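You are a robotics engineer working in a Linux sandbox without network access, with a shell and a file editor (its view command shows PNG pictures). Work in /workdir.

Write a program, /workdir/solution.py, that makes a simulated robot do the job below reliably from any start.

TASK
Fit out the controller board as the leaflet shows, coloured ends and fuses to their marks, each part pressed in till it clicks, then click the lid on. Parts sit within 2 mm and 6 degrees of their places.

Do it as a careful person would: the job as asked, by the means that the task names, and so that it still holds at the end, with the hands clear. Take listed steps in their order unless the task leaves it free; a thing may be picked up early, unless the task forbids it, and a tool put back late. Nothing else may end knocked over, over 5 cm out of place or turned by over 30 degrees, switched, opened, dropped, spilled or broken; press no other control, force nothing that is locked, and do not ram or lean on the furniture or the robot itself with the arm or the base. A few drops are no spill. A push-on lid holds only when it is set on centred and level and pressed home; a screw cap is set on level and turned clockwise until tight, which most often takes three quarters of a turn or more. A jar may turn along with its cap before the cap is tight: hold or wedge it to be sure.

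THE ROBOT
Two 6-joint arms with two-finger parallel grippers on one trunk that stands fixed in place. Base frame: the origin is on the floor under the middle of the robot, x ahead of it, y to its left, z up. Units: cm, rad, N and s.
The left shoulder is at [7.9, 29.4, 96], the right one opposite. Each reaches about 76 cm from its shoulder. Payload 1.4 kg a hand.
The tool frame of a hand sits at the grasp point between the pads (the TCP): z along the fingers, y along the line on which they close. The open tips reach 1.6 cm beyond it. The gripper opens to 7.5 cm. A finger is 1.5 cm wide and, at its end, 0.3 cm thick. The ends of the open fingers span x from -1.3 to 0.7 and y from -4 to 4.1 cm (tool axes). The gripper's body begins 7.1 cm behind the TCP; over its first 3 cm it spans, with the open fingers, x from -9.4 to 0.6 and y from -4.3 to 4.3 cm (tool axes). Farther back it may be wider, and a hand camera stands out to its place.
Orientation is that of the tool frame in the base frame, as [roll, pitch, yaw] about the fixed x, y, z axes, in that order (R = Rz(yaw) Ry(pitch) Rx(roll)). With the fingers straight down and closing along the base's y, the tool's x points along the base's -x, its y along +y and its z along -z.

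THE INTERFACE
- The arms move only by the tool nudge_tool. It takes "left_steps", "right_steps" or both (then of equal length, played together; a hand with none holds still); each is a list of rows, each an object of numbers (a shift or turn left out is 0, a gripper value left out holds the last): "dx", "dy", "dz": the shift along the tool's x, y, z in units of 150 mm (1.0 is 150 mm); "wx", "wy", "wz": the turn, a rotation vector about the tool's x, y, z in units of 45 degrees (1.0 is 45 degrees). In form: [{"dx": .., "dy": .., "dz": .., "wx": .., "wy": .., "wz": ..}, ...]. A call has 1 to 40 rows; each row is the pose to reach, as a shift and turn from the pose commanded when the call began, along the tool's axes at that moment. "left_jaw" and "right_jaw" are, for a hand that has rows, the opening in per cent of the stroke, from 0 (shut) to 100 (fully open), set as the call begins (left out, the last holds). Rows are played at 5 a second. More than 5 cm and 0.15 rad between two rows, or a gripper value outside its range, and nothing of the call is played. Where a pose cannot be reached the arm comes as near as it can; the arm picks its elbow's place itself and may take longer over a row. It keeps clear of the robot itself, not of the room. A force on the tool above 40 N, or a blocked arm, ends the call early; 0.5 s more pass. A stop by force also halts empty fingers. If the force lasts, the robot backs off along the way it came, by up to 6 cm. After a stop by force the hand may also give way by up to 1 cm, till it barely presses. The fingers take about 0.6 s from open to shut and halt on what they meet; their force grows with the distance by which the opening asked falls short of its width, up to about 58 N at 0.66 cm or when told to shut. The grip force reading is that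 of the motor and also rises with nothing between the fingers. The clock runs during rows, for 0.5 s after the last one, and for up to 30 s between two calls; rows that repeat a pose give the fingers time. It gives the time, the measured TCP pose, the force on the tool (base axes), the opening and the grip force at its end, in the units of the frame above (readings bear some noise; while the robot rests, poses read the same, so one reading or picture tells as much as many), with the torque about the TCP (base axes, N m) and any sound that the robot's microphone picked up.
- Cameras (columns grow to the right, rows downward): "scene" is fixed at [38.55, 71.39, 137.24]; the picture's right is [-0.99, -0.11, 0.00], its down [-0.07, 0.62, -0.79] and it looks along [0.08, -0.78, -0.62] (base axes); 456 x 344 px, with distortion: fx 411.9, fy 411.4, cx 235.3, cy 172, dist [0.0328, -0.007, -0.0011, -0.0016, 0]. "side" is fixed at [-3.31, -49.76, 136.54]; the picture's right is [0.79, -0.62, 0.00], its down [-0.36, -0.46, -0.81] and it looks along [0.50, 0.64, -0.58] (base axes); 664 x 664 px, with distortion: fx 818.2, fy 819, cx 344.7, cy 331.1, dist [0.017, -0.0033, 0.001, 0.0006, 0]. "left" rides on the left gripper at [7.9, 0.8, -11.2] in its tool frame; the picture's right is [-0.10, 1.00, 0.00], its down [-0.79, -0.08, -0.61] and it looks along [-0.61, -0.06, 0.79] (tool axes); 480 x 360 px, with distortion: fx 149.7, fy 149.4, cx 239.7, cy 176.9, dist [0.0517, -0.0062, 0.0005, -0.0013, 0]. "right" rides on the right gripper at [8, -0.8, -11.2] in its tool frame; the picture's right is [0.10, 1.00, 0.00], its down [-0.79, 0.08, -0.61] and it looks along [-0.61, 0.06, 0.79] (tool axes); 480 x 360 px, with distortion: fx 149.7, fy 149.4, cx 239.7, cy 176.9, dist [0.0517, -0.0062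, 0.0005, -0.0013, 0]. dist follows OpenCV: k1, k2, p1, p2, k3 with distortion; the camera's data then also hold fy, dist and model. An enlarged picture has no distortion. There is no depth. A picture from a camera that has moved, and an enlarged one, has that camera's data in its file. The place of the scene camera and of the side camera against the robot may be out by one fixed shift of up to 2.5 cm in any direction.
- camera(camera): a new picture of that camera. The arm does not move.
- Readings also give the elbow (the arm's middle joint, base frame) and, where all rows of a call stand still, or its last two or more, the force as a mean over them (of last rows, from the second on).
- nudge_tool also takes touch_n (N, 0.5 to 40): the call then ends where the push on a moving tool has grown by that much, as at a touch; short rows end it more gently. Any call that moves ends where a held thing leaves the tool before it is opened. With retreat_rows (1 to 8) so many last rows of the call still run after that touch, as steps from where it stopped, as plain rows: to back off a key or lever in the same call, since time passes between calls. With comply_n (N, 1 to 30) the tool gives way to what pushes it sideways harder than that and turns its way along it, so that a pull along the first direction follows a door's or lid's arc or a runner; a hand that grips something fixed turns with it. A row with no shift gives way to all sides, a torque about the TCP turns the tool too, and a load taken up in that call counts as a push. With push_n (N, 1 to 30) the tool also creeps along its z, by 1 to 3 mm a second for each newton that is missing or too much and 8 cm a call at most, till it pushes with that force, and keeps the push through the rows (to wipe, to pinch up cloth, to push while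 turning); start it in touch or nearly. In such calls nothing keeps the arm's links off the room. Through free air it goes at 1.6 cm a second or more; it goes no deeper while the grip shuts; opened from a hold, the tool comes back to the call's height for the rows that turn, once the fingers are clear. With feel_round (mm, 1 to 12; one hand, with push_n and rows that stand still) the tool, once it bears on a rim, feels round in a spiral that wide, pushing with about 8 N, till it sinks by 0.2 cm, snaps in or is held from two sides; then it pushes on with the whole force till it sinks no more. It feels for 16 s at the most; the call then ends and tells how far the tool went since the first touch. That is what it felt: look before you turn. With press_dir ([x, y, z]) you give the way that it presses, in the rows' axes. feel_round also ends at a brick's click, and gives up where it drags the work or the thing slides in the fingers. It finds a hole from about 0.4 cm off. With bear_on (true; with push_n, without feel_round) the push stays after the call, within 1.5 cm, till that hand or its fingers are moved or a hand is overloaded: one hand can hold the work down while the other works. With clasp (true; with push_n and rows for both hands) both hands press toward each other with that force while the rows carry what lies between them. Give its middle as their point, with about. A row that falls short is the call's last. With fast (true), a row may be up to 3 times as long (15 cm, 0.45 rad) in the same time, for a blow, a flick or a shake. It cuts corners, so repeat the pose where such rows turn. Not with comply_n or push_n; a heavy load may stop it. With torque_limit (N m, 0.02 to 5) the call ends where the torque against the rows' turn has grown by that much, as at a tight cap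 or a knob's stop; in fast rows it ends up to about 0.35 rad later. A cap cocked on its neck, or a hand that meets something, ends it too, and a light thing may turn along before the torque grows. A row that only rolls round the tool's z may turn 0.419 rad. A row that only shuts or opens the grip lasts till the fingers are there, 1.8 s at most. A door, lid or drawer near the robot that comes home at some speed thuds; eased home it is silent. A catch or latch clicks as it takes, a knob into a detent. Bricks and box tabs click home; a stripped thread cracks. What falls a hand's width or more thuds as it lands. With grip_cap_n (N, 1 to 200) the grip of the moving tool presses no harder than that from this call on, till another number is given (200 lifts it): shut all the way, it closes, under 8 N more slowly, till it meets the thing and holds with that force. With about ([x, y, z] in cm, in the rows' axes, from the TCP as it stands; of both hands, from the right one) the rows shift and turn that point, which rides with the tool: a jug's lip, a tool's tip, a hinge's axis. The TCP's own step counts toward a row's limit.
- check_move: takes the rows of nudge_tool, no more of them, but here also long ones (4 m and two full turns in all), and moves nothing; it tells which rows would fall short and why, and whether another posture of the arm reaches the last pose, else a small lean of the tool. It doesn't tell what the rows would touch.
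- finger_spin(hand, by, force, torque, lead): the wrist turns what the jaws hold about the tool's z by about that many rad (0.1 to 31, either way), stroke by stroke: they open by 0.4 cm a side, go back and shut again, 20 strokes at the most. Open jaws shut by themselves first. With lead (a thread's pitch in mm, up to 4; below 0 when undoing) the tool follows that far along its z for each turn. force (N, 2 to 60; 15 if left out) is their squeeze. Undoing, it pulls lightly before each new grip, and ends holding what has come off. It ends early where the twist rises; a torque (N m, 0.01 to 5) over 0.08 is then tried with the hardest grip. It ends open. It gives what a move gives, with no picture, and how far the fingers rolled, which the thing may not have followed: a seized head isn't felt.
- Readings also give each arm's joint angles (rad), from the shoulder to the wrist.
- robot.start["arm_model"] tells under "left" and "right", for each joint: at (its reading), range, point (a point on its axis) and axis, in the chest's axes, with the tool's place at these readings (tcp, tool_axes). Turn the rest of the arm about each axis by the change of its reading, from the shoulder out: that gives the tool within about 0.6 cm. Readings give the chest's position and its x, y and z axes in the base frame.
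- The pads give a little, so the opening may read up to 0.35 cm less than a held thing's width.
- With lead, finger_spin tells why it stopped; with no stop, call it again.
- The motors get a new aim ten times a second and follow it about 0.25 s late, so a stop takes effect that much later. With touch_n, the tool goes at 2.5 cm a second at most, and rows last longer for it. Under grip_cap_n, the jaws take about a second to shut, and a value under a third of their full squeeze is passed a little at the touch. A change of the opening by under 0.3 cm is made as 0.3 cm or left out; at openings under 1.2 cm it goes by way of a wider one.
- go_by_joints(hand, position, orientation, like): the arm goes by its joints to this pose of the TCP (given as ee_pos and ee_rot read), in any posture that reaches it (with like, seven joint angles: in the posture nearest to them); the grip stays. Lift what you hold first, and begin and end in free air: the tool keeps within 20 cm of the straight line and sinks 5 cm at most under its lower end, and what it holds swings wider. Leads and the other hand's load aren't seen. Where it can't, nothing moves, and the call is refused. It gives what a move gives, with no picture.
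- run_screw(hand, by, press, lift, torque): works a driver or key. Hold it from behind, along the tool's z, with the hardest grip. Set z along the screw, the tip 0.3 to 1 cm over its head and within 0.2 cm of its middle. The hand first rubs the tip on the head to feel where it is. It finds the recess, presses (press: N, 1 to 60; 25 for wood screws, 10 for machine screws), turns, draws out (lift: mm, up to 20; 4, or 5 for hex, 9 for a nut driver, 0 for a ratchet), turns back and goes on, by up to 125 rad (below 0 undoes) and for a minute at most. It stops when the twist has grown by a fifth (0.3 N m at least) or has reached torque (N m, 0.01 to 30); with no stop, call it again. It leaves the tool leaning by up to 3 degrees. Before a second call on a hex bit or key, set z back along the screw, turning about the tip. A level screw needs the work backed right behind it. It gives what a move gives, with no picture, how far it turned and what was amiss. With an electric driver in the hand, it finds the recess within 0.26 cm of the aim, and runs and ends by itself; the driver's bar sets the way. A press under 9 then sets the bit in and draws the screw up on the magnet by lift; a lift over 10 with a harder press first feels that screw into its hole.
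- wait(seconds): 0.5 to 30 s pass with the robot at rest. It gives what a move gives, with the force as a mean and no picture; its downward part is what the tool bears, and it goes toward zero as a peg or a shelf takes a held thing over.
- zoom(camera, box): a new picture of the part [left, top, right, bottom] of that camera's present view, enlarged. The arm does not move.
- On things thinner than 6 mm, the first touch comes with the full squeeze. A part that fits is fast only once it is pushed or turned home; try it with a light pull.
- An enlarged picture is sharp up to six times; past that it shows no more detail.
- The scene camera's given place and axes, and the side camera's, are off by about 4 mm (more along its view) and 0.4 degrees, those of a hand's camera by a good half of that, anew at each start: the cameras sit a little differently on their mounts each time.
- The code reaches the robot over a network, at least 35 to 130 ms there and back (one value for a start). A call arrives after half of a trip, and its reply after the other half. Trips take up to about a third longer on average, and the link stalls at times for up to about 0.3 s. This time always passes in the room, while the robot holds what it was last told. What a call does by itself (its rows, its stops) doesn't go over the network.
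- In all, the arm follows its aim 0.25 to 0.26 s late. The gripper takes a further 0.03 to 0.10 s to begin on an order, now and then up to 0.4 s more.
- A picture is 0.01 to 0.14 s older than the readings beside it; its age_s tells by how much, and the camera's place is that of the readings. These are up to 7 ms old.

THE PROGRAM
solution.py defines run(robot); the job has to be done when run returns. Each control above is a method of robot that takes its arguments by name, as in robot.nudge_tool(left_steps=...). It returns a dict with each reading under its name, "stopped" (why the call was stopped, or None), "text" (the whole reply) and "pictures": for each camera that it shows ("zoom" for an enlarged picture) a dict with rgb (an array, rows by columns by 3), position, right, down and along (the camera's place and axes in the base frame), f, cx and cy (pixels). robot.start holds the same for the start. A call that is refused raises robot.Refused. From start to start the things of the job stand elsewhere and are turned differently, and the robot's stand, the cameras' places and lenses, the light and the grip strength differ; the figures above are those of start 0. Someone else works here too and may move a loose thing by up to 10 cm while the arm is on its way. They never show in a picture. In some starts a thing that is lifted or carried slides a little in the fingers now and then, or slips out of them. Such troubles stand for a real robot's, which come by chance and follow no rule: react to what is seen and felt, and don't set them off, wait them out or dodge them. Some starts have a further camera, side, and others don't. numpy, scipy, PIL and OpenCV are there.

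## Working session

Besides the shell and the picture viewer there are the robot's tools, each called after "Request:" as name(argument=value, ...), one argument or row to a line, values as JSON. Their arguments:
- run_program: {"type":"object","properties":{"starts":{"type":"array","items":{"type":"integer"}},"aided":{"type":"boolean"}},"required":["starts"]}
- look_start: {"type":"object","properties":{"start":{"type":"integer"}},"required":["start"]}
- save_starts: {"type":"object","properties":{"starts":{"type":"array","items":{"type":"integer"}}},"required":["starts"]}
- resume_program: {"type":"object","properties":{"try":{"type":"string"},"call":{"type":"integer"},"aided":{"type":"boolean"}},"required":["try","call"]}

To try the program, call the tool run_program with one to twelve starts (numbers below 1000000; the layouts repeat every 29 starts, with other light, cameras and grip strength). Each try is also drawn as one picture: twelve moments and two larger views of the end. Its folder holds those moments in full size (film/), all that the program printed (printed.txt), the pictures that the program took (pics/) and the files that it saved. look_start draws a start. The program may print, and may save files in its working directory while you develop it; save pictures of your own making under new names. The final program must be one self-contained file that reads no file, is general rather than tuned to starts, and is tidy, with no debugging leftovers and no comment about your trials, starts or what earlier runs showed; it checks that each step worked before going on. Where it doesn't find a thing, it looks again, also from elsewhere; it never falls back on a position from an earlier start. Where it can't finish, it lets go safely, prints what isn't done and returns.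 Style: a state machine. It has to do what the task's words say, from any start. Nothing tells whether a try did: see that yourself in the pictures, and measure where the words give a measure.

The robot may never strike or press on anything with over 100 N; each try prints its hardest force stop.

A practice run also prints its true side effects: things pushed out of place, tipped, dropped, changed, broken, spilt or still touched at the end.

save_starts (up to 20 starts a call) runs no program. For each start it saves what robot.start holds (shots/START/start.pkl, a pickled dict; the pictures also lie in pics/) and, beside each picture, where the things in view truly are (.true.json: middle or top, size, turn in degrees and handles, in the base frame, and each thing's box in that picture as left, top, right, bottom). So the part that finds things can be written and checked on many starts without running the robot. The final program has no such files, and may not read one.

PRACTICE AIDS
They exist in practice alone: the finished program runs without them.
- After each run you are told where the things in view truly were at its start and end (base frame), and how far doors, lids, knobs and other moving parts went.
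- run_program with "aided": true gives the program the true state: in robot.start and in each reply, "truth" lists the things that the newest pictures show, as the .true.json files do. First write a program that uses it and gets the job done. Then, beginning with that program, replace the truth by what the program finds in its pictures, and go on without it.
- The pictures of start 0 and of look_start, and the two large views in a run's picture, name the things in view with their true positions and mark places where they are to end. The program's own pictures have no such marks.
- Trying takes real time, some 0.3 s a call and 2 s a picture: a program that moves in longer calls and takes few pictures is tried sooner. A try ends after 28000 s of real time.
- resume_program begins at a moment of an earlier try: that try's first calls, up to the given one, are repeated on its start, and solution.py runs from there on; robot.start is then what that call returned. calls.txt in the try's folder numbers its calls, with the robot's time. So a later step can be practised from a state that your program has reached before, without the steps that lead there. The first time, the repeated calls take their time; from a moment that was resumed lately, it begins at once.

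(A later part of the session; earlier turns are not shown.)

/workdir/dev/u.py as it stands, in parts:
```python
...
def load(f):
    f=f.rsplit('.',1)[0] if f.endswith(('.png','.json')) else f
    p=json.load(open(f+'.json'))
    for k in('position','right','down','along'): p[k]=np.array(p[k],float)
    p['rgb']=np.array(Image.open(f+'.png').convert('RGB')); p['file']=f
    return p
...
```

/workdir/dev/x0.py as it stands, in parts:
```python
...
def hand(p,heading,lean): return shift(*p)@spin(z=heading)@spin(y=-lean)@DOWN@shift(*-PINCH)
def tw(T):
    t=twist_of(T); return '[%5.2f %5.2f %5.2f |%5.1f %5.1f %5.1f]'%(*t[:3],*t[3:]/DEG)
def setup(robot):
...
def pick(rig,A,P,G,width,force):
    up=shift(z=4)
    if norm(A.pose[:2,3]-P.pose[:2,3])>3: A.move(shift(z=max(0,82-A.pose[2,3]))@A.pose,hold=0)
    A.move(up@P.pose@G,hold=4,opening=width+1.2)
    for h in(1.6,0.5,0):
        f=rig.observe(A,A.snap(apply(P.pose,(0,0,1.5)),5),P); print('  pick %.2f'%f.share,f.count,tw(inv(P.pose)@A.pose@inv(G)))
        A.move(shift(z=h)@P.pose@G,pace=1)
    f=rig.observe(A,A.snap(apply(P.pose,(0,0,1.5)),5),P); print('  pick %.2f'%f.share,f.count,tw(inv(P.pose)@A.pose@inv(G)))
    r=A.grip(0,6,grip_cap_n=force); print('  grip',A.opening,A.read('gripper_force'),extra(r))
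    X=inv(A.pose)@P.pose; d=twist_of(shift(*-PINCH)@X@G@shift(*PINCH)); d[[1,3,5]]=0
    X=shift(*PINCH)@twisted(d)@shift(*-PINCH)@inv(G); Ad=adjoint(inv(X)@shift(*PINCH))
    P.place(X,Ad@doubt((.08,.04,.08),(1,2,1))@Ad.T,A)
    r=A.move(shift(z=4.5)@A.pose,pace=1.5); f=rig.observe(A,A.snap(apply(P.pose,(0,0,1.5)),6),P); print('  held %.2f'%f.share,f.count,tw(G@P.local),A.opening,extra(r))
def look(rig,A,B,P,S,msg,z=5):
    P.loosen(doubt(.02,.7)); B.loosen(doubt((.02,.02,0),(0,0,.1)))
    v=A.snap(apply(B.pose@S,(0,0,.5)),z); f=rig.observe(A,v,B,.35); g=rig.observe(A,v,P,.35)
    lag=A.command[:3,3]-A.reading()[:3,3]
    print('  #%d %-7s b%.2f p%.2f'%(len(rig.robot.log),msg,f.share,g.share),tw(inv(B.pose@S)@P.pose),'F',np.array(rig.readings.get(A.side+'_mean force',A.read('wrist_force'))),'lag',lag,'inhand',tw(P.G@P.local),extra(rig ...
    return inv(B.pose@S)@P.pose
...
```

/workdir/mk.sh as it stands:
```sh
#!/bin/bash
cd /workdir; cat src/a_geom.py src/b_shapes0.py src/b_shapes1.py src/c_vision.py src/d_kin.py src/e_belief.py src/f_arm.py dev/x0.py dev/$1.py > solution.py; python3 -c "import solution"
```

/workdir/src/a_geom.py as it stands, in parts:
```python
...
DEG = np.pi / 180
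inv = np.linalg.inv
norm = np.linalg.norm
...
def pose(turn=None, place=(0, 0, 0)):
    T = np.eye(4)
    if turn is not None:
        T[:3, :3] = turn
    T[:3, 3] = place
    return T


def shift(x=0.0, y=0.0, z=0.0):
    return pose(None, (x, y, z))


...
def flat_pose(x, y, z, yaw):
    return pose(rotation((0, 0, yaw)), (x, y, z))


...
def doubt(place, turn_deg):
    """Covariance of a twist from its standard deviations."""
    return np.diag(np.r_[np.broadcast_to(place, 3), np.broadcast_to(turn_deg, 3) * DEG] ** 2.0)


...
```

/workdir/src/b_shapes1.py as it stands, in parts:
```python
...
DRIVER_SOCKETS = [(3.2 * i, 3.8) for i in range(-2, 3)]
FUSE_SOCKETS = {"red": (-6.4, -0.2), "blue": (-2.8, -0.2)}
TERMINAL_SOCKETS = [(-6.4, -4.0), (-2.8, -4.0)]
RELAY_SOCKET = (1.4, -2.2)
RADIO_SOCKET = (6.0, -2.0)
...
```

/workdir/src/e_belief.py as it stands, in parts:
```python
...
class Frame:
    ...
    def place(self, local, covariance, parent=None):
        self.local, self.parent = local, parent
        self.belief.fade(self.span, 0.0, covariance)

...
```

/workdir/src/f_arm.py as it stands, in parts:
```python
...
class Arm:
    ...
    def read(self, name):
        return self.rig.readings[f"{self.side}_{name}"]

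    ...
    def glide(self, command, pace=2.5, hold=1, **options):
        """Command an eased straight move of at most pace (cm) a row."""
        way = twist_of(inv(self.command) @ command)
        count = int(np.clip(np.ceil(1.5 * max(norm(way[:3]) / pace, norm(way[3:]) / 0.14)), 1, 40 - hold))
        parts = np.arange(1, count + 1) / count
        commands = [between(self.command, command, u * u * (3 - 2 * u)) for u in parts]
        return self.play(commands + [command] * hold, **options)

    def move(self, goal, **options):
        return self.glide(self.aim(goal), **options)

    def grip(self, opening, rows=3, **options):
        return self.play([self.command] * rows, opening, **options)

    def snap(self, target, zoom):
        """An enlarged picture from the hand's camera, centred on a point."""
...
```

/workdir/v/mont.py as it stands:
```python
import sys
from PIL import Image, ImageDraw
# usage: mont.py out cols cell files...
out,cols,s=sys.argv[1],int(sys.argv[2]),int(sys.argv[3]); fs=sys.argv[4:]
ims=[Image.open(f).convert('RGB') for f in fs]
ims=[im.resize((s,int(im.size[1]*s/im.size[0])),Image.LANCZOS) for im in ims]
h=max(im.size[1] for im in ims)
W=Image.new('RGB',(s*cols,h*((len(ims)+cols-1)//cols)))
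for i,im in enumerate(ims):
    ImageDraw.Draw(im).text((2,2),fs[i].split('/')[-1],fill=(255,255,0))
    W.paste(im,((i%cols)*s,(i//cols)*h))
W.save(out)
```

View /workdir/runs/008_start12/film.png

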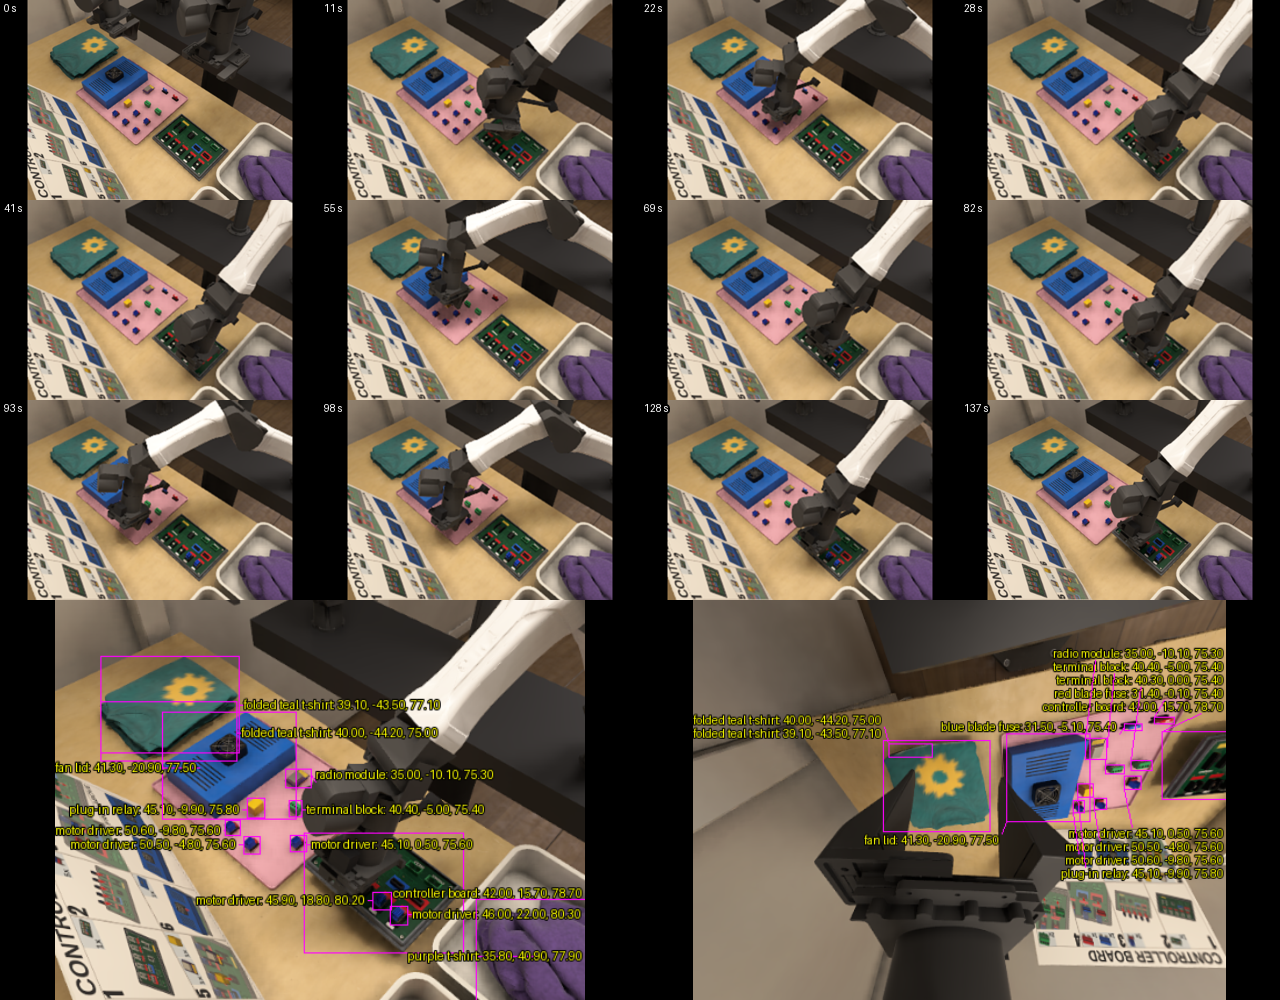

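```bash
cd /workdir && ls runs/008_start12/pics | grep png | head -30 | tr '\n' ' '; python3 v/mont.py v/c.png 3 480 runs/008_start12/pics/0{17,20,22,28,40,46}_*.png; python3 - <<'E'
import pickle
s,log=pickle.load(open('/workdir/runs/008_start12/rec.pkl','rb'))
for i in (38,74,100):
    n,k,r=log[i]; print(n,{a:b for a,b in k.items() if 'steps' not in a},{a:b for a,b in r.items() if a not in('truth','text') and not a.startswith('right')})
E
```

```text
000_left.png 000_right.png 000_scene.png 000_side.png 004_zoom.png 005_zoom.png 007_zoom.png 010_zoom.png 013_zoom.png 016_zoom.png 018_zoom.png 020_zoom.png 024_zoom.png 027_zoom.png 029_zoom.png 031_zoom.png 033_zoom.png 036_zoom.png 038_zoom.png 040_zoom.png 042_zoom.png 045_zoom.png 047_zoom.png 049_zoom.png 051_zoom.png 054_zoom.png 056_zoom.png 060_zoom.png 062_zoom.png 064_zoom.png nudge_tool {} {'stopped': None, 'time': 42.2, 'left_ee_pos': [45.55, 21.74, 77.37], 'left_ee_rot': [-3.138, 0.342, 3.119], 'left_wrist_force': [-4.7, 0.2, 22.6], 'left_mean force': [-4.02, 0.66, 21.24], 'left_torque': [0.0, 0.19, -0.01], 'left_grip_width': 1.39, 'left_gripper_force': 34.5, 'left_joint angles': [0.211, 0.611, 0.0, 1.895, 0.298, 1.63, 0.178], 'left_elbow': [22.8, 26.42, 117.59], "left joints allow a turn about the tool's z of": [2.269, -1.92], 'chest position': [-0.01, -0.02, 96.01], 'chest axes': [[1.0, 0.0, 0.0004], [0.0, 1.0, 0.0001], [-0.0004, -0.0001, 1.0]], 'heard': 'snap', 'pictures': {}}
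nudge_tool {'push_n': 25, 'press_dir': [np.float64(0.3516705118115361), np.float64(0.019205516803608835), np.float64(0.9359268129755224)]} {'stopped': None, 'time': 82.3, 'left_ee_pos': [45.59, 18.58, 77.31], 'left_ee_rot': [-3.119, 0.337, 3.126], 'left_wrist_force': [-3.9, 1.3, 25.6], 'left_mean force': [-5.9, 1.84, 25.24], 'left_torque': [0.09, 0.09, 0.02], 'left_grip_width': 1.39, 'left_gripper_force': 34.7, 'left_joint angles': [0.281, 0.637, 0.0, 1.848, 0.325, 1.635, 0.251], 'left_elbow': [23.0, 25.11, 117.21], "left joints allow a turn about the tool's z of": [2.443, -1.745], 'chest position': [-0.01, -0.02, 96.01], 'chest axes': [[1.0, 0.0, 0.0005], [0.0, 1.0, 0.0001], [-0.0005, -0.0001, 1.0]], 'heard': 'snap', 'pictures': {}}
nudge_tool {'push_n': 20, 'feel_round': 3, 'press_dir': [np.float64(0.3421191312151671), np.float64(0.0009467644138156094), np.float64(0.9396561092728145)]} {'stopped': None, 'time': 127.5, 'left_ee_pos': [45.5, 15.33, 76.49], 'left_ee_rot': [-3.131, 0.326, 3.102], 'left_wrist_force': [-4.8, 2.1, 9.8], 'left_mean force': [-2.25, 0.43, 10.02], 'left_torque': [-0.03, 0.05, -0.07], 'left_grip_width': 0.0, 'left_gripper_force': 33.9, 'left_joint angles': [0.361, 0.693, 0.0, 1.785, 0.349, 1.662, 0.304], 'left_elbow': [23.71, 23.3, 116.3], "left joints allow a turn about the tool's z of": [2.443, -1.745], 'the left tool went since the first touch': [0.03, -0.01, 0.0], 'chest position': [0.01, -0.01, 96.01], 'chest axes': [[1.0, 0.0, 0.0002], [0.0, 1.0, 0.0], [-0.0002, 0.0, 1.0]], 'pictures': {}}Traceback (most recent call last):
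  File "/workdir/v/mont.py", line 5, in <module>
    ims=[Image.open(f).convert('RGB') for f in fs]
         ~~~~~~~~~~^^^
    fp = builtins.open(filename, "rb")
FileNotFoundError: [Errno 2] No such file or directory: 'runs/008_start12/pics/017_*.png'
```

View /workdir/v/c.png

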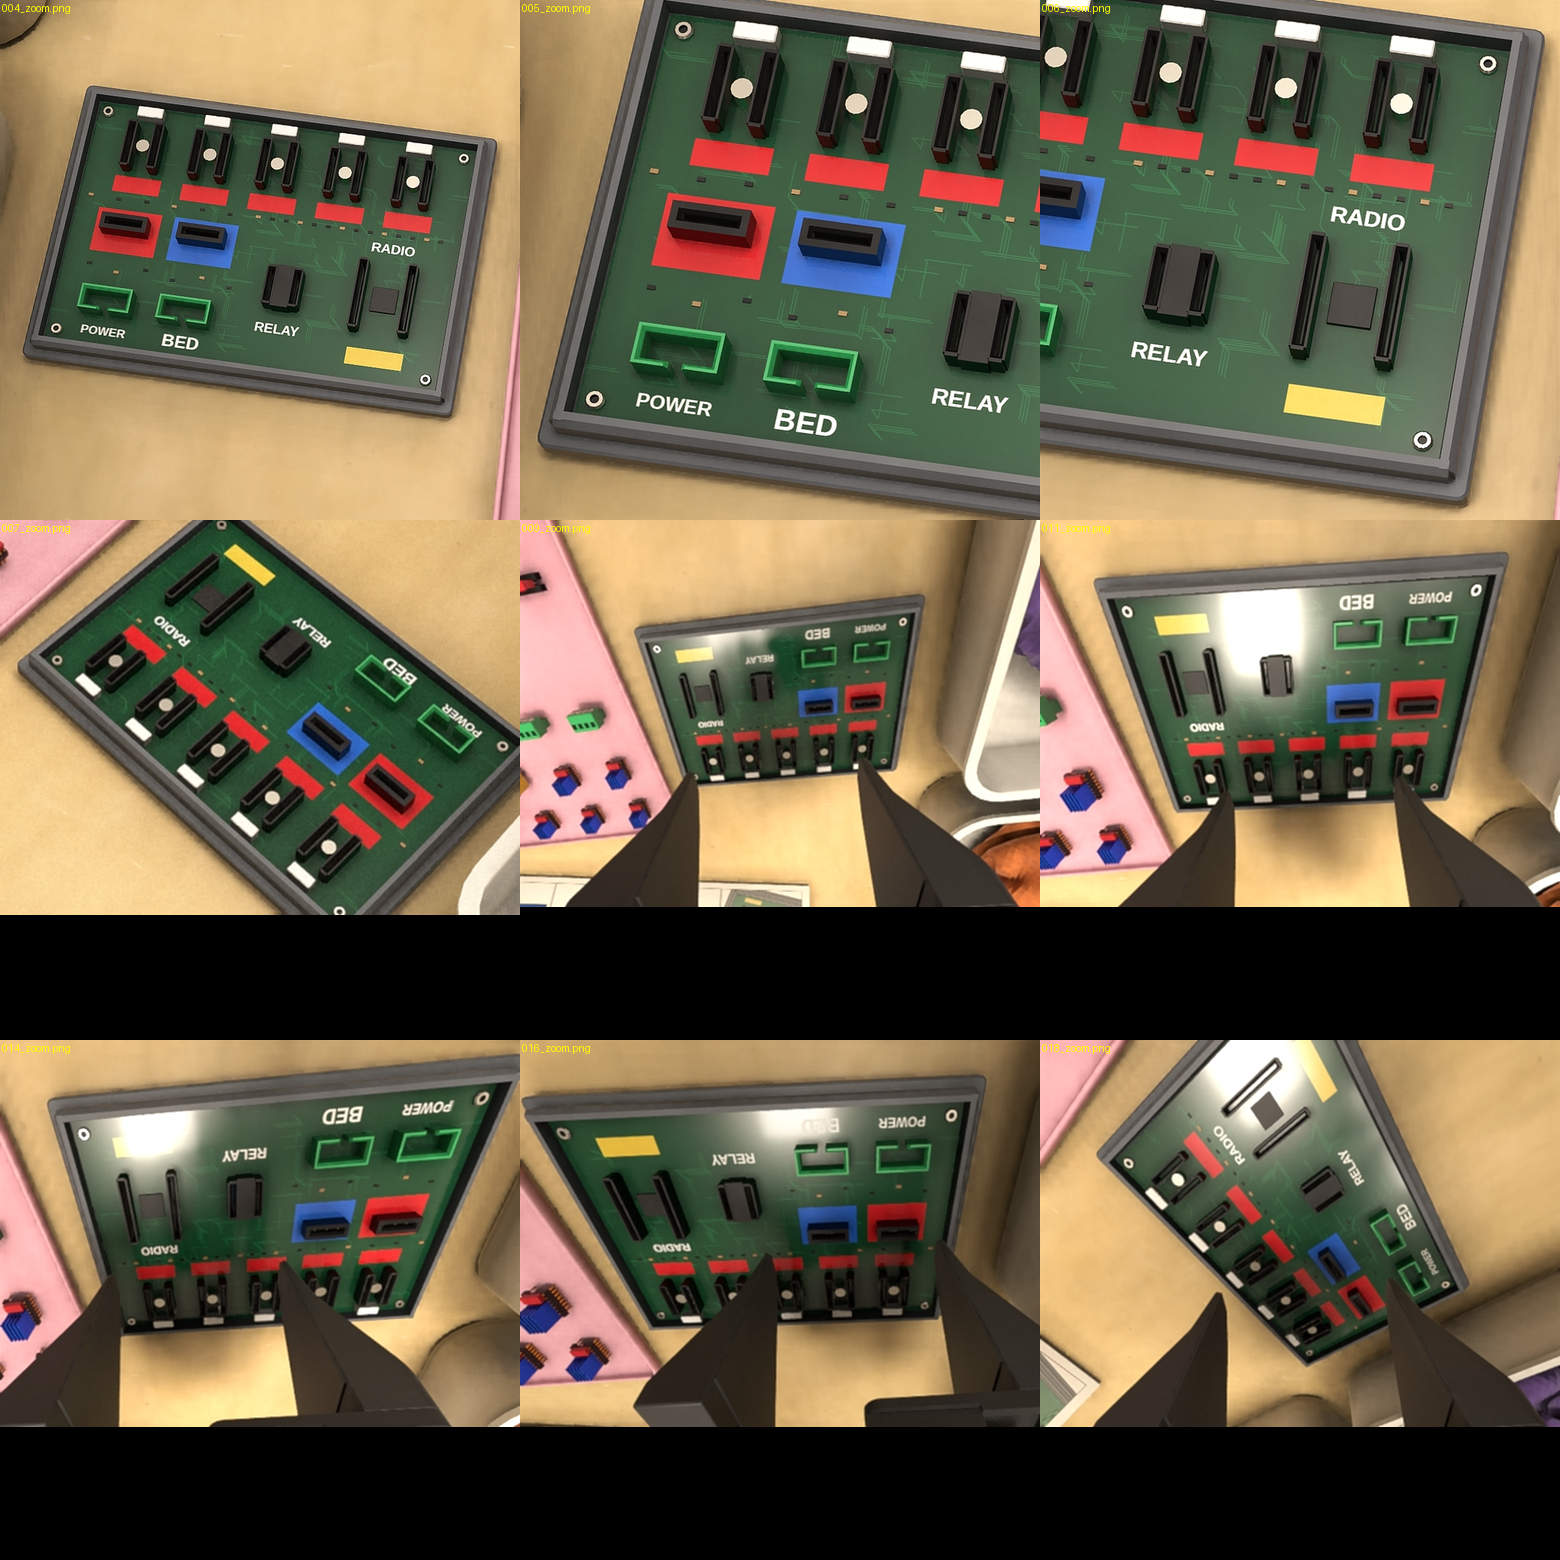

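```bash
cd /workdir && python3 v/mont.py v/c.png 3 480 runs/008_start12/pics/0{20,24,27,33,47,54}_*.png
```

```text
(no output)
```

View /workdir/v/c.png

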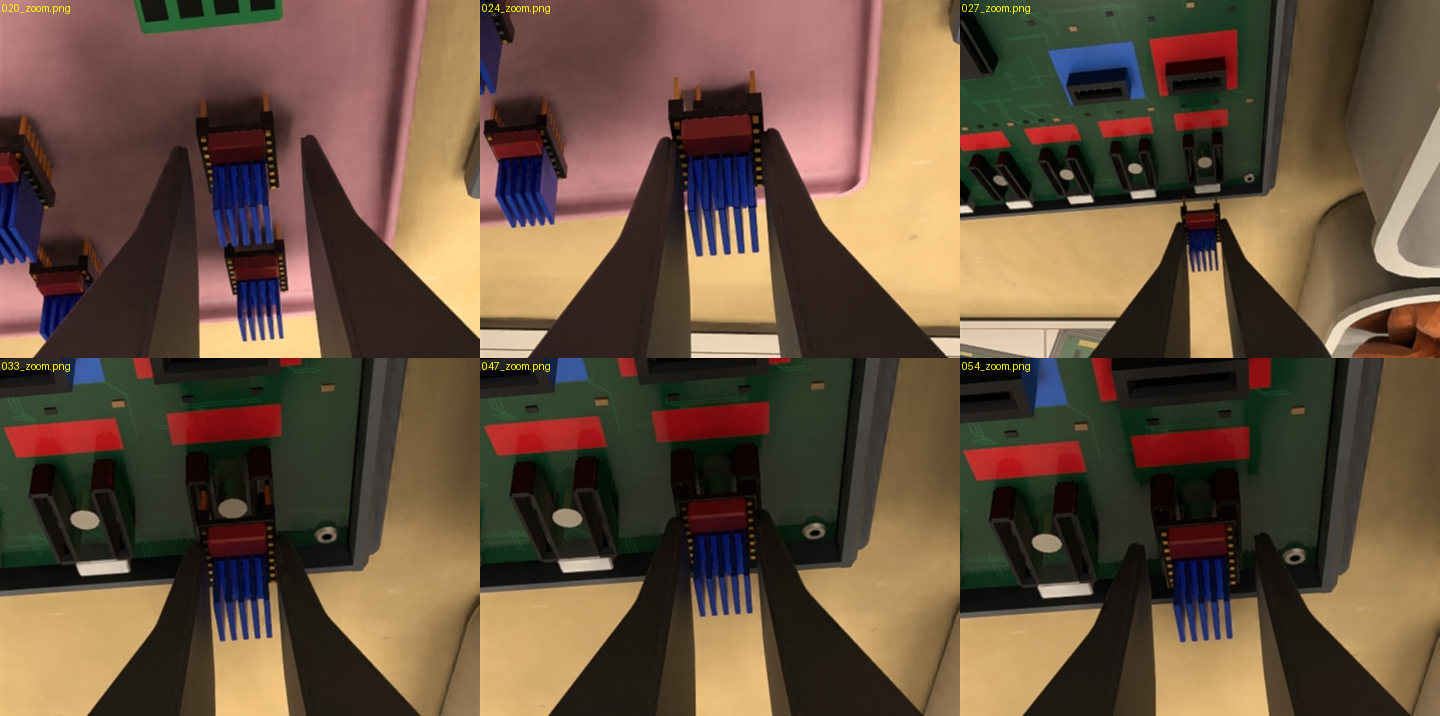

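```bash
cd /workdir && python3 - <<'E'
s=open('dev/x0.py').read()
s=s.replace("""    for h in(1.6,0.5,0):
""","""    A.snap(P.pose[:3,3],1.2)
    TP=[flat_pose(*t['centre'][:2],t['foot_top_z'][0],t['yaw']*DEG) for t in rig.robot.truth if t['name']==P.name]
    if min(norm(T[:2,3]-P.pose[:2,3]) for T in TP)>1:
        T=max(TP,key=lambda T:min(norm(T[:2,3]-o.pose[:2,3]) for o in rig.things if o.name==P.name)); print('  MOVED',tw(inv(P.pose)@T))
        P.place(T,doubt((.3,.3,.04),(.1,.1,2))); A.move(up@P.pose@G,hold=4)
    for h in(1.6,0.5,0):
""")
open('dev/x0.py','w').write(s)
E
cat > dev/e6.py <<'E'
def insert(rig,A,B,P,S,offs,width):
    goal=lambda h,o=(0,0):B.pose@S@shift(*o,h)@inv(P.local)
    A.move(goal(3),hold=3); look(rig,A,B,P,S,'hover',2.5)
    for o in offs:
        print(' offset',o)
        for h in(.8,.3):
            A.move(goal(h,o),pace=.7); look(rig,A,B,P,S,'h%.2f'%h)
        A.move(goal(-.15,o),pace=.3,hold=2); look(rig,A,B,P,S,'touch')
        A.glide(shift(z=-.45)@A.command,pace=.2,hold=2); X=look(rig,A,B,P,S,'down')
        if o!=(0,0): continue
        for k in range(5):
            r=A.glide(shift(z=-.3)@A.command,pace=.2,hold=2); X=look(rig,A,B,P,S,'down')
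            if r.get('heard') or A.read('mean force')[2]>27: break
    A.move(shift(z=.05)@A.pose); look(rig,A,B,P,S,'relax')
    A.grip(width+.9); P.place(P.pose,doubt(.1,1))
    A.move(shift(z=5)@A.pose); look(rig,A,B,P,S,'up')
def main(robot):
    rig,A,B,get=setup(robot)
    var=int(B.pose[1,3]>13)+int(B.pose[1,3]>18)
    Z=[(0,0)]
    jobs=[[(get('motor driver')[0],(0,.15,2.15),90,30,1.5,(*DRIVER_SOCKETS[0],1.75),[(.1,0),(.2,0),(0,.1),(0,.2),(0,0)]),
           (get('motor driver')[1],(0,.2,2.4),90,30,1.5,(*DRIVER_SOCKETS[1],1.75),Z),
           (get('motor driver')[2],(0,.3,2.45),0,30,1.5,(*DRIVER_SOCKETS[2],1.75),Z)],
          [(get('red blade fuse')[0],(0,0,1.85),90,10,.5,(*FUSE_SOCKETS['red'],1.75),[(.2,0),(0,.2),(0,0)]),
           (get('blue blade fuse')[0],(0,0,1.85),0,10,1.9,(*FUSE_SOCKETS['blue'],1.75),Z),
           (get('terminal block')[0],(0,0,1.9),90,15,2.1,(*TERMINAL_SOCKETS[0],1.9),[(.2,0),(0,.2),(0,0)]),
           (get('terminal block')[1],(0,-.11,1.9),0,15,1.4,(*TERMINAL_SOCKETS[1],1.9),Z)],
          [(get('plug-in relay')[0],(0,0,2.),90,25,1.8,(*RELAY_SOCKET,1.7),[(.2,0),(0,.2),(0,0)]),
           (get('radio module')[0],(0,.1,2.05),90,15,2.6,(*RADIO_SOCKET,1.75),[(.2,0),(0,.2),(0,0)]),
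           (get('motor driver')[0],(0,0,1.7),0,15,2.05,(*DRIVER_SOCKETS[2],1.75),Z)]][var]
    for P,p,hd,ln,w,s,offs in jobs:
        print(P.name,p,hd,ln)
        P.G=hand(p,hd*DEG,ln*DEG); pick(rig,A,P,P.G,w,40); insert(rig,A,B,P,shift(*s),offs,w)
    print('\n'*30+'.'*2500)
E
./mk.sh e6
```

```text
(no output)
```

Request:
run_program(
  starts=[3,12,13],
  aided=true,
)

```text
start 3: the program ran to its end; ended at 163 s after 147 calls; force stops 0; side effects: none; picture: runs/009_start3/film.png
truly, at the start (base frame, cm): controller board middle [45.7, 10.8, 75.0], turned -87.0 degrees; motor driver middle [52.8, -4.7, 75.6], turned -88.0 degrees; motor driver middle [53.0, -9.7, 75.6], turned -88.0 degrees; motor driver middle [53.2, -14.7, 75.6], turned -88.0 degrees; motor driver middle [48.0, -4.9, 75.6], turned -88.0 degrees; motor driver middle [48.2, -9.9, 75.6], turned -88.0 degrees; red blade fuse middle [33.8, -5.5, 75.4], turned -88.0 degrees; blue blade fuse middle [34.0, -10.5, 75.4], turned -88.0 degrees; terminal block middle [42.7, -5.1, 75.4], turned -88.0 degrees; terminal block middle [42.9, -10.1, 75.4], turned -88.0 degrees; plug-in relay middle [47.7, -14.9, 75.8], turned -88.0 degrees; radio module middle [37.6, -15.3, 75.3], turned -88.0 degrees; fan lid middle [44.2, -26.0, 77.5], turned 2.0 degrees; antistatic tray middle [43.8, -17.8, 74.6], turned -88.0 degrees; purple t-shirt middle [35.8, 35.9, 77.9], its own corners (two of the hem, then the upper outer ends) [[39.0, 40.0, 74.5], [36.5, 35.1, 74.5], [24.6, 34.8, 74.5], [31.9, 38.4, 74.5]], the middle of its top edge [33.4, 36.7, 81.3], 16% lying open; laundry basket middle [35.8, 37.0, 77.5], turned -90.0 degrees
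truly, at the end (base frame, cm): controller board middle [45.8, 10.8, 75.0], turned -87.0 degrees; motor driver middle [49.6, 11.0, 76.5], turned -87.0 degrees; motor driver middle [53.0, -9.7, 75.6], turned -88.0 degrees; motor driver middle [53.2, -14.7, 75.6], turned -88.0 degrees; motor driver middle [49.3, 17.4, 76.4], turned -87.0 degrees; motor driver middle [49.4, 14.2, 76.4], turned -86.0 degrees; red blade fuse middle [33.8, -5.5, 75.4], turned -88.0 degrees; blue blade fuse middle [34.0, -10.5, 75.4], turned -88.0 degrees; terminal block middle [42.7, -5.1, 75.4], turned -88.0 degrees; terminal block middle [42.9, -10.1, 75.4], turned -88.0 degrees; plug-in relay middle [47.7, -14.9, 75.8], turned -88.0 degrees; radio module middle [37.6, -15.3, 75.3], turned -88.0 degrees; fan lid middle [44.2, -26.0, 77.5], turned 2.0 degrees; folded teal t-shirt middle [39.1, -48.5, 77.1], turned -89.0 degrees; orange t-shirt middle [63.6, 35.9, 77.9], its own corners (two of the hem, then the upper outer ends) [[66.3, 31.5, 74.5], [62.6, 35.5, 74.5], [66.2, 46.9, 74.5], [67.1, 38.8, 74.5]], the middle of its top edge [65.1, 37.9, 81.3], 16% lying open; leaflet middle [74.1, -4.1, 87.3], turned -102.0 degrees
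................................................................................................................................................................................................................................................................................................................................................................................................................................................................................................................................................................................................................................................................................................................................................................................................................................................................................................................................................................................................................................................................................................................................................................................................................................................................................................................................................................................................................................................................................................................................................................................................................................................................................................................................................................................................................................................................................................................................................................................................................................................................................................................................................................................................................................................................................................................................................................................................................................................................................................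...................................................................................................

start 12: the program ran to its end; ended at 194 s after 180 calls; force stops 0; side effects: none; picture: runs/009_start12/film.png
truly, at the start (base frame, cm): controller board middle [41.9, 15.5, 75.0], turned -92.0 degrees; motor driver middle [50.4, 0.2, 75.6], turned -89.0 degrees; motor driver middle [50.5, -4.8, 75.6], turned -89.0 degrees; motor driver middle [50.6, -9.8, 75.6], turned -89.0 degrees; motor driver middle [45.6, 0.1, 75.6], turned -89.0 degrees; motor driver middle [45.7, -4.9, 75.6], turned -89.0 degrees; red blade fuse middle [31.4, -0.1, 75.4], turned -89.0 degrees; blue blade fuse middle [31.5, -5.1, 75.4], turned -89.0 degrees; terminal block middle [40.3, 0.0, 75.4], turned -89.0 degrees; terminal block middle [40.4, -5.0, 75.4], turned -89.0 degrees; plug-in relay middle [45.1, -9.9, 75.8], turned -89.0 degrees; radio module middle [35.0, -10.1, 75.3], turned -89.0 degrees; fan lid middle [41.3, -20.9, 77.5], turned 1.0 degrees; antistatic tray middle [41.1, -12.6, 74.6], turned -89.0 degrees; folded teal t-shirt middle [39.1, -43.5, 77.1], turned -89.0 degrees; folded teal t-shirt middle [40.0, -44.2, 75.0], turned -91.0 degrees
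truly, at the end (base frame, cm): controller board middle [41.9, 15.5, 75.0], turned -92.0 degrees; motor driver middle [50.4, 0.2, 75.6], turned -89.0 degrees; motor driver middle [50.5, -4.8, 75.6], turned -89.0 degrees; motor driver middle [50.6, -9.8, 75.6], turned -89.0 degrees; motor driver middle [45.6, 0.1, 75.6], turned -89.0 degrees; motor driver middle [45.7, -4.9, 75.6], turned -89.0 degrees; red blade fuse middle [31.4, -0.7, 75.4], turned -90.0 degrees; blue blade fuse middle [41.8, 18.3, 76.1], turned -92.0 degrees; terminal block middle [38.1, 22.0, 76.1], turned -92.0 degrees; terminal block middle [37.9, 18.4, 76.2], turned -92.0 degrees; plug-in relay middle [45.1, -9.9, 75.8], turned -89.0 degrees; radio module middle [35.0, -10.1, 75.3], turned -89.0 degrees; fan lid middle [41.3, -21.0, 77.5], turned 1.0 degrees; purple t-shirt middle [35.8, 40.9, 77.9], its own corners (two of the hem, then the upper outer ends) [[39.0, 45.0, 74.5], [36.5, 40.1, 74.5], [24.6, 39.8, 74.5], [31.9, 43.4, 74.5]], the middle of its top edge [33.4, 41.7, 81.3], 16% lying open; laundry basket middle [35.8, 42.0, 77.5], turned -90.0 degrees; folded teal t-shirt middle [39.1, -43.5, 77.1], turned -89.0 degrees
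................................................................................................................................................................................................................................................................................................................................................................................................................................................................................................................................................................................................................................................................................................................................................................................................................................................................................................................................................................................................................................................................................................................................................................................................................................................................................................................................................................................................................................................................................................................................................................................................................................................................................................................................................................................................................................................................................................................................................................................................................................................................................................................................................................................................................................................................................................................................................................................................................................................................................................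...................................................................................................

start 13: the program ran to its end; ended at 154 s after 138 calls; force stops 0; side effects: none; picture: runs/009_start13/film.png
truly, at the start (base frame, cm): controller board middle [44.2, 21.2, 75.0], turned -91.0 degrees; motor driver middle [50.5, 5.1, 75.6], turned -87.0 degrees; motor driver middle [50.7, 0.1, 75.6], turned -87.0 degrees; motor driver middle [51.0, -4.9, 75.6], turned -87.0 degrees; motor driver middle [45.7, 4.9, 75.6], turned -87.0 degrees; motor driver middle [45.9, -0.1, 75.6], turned -87.0 degrees; red blade fuse middle [31.5, 4.1, 75.4], turned -87.0 degrees; blue blade fuse middle [31.8, -0.9, 75.4], turned -87.0 degrees; terminal block middle [40.4, 4.6, 75.4], turned -87.0 degrees; terminal block middle [40.6, -0.4, 75.4], turned -87.0 degrees; plug-in relay middle [45.5, -5.2, 75.8], turned -87.0 degrees; radio module middle [35.4, -5.7, 75.3], turned -87.0 degrees; fan lid middle [42.1, -16.4, 77.5], turned 3.0 degrees; folded teal t-shirt middle [39.1, -38.5, 77.1], turned -89.0 degrees; folded teal t-shirt middle [40.0, -39.2, 75.0], turned -91.0 degrees; antistatic tray middle [41.7, -8.1, 74.6], turned -87.0 degrees
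truly, at the end (base frame, cm): controller board middle [44.2, 21.1, 75.0], turned -91.0 degrees; motor driver middle [50.5, 5.1, 75.6], turned -87.0 degrees; motor driver middle [50.7, 0.1, 75.6], turned -87.0 degrees; motor driver middle [51.0, -4.9, 75.6], turned -87.0 degrees; motor driver middle [48.0, 21.0, 76.4], turned -91.0 degrees; motor driver middle [45.9, -0.1, 75.6], turned -87.0 degrees; red blade fuse middle [31.5, 4.1, 75.4], turned -87.0 degrees; blue blade fuse middle [31.8, -0.9, 75.4], turned -87.0 degrees; terminal block middle [40.4, 4.6, 75.4], turned -87.0 degrees; terminal block middle [40.6, -0.4, 75.4], turned -87.0 degrees; plug-in relay middle [40.0, 19.8, 76.3], turned -91.0 degrees; radio module middle [42.0, 15.1, 76.1], turned -91.0 degrees; fan lid middle [42.1, -16.4, 77.5], turned 3.0 degrees; folded teal t-shirt middle [39.1, -38.5, 77.1], turned -89.0 degrees; folded teal t-shirt middle [40.0, -39.2, 75.0], turned -91.0 degrees; purple t-shirt middle [35.8, 45.9, 77.9], its own corners (two of the hem, then the upper outer ends) [[39.0, 50.0, 74.5], [36.5, 45.1, 74.5], [24.6, 44.8, 74.5], [31.9, 48.4, 74.5]], the middle of its top edge [33.4, 46.7, 81.3], 16% lying open
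................................................................................................................................................................................................................................................................................................................................................................................................................................................................................................................................................................................................................................................................................................................................................................................................................................................................................................................................................................................................................................................................................................................................................................................................................................................................................................................................................................................................................................................................................................................................................................................................................................................................................................................................................................................................................................................................................................................................................................................................................................................................................................................................................................................................................................................................................................................................................................................................................................................................................................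...................................................................................................
```

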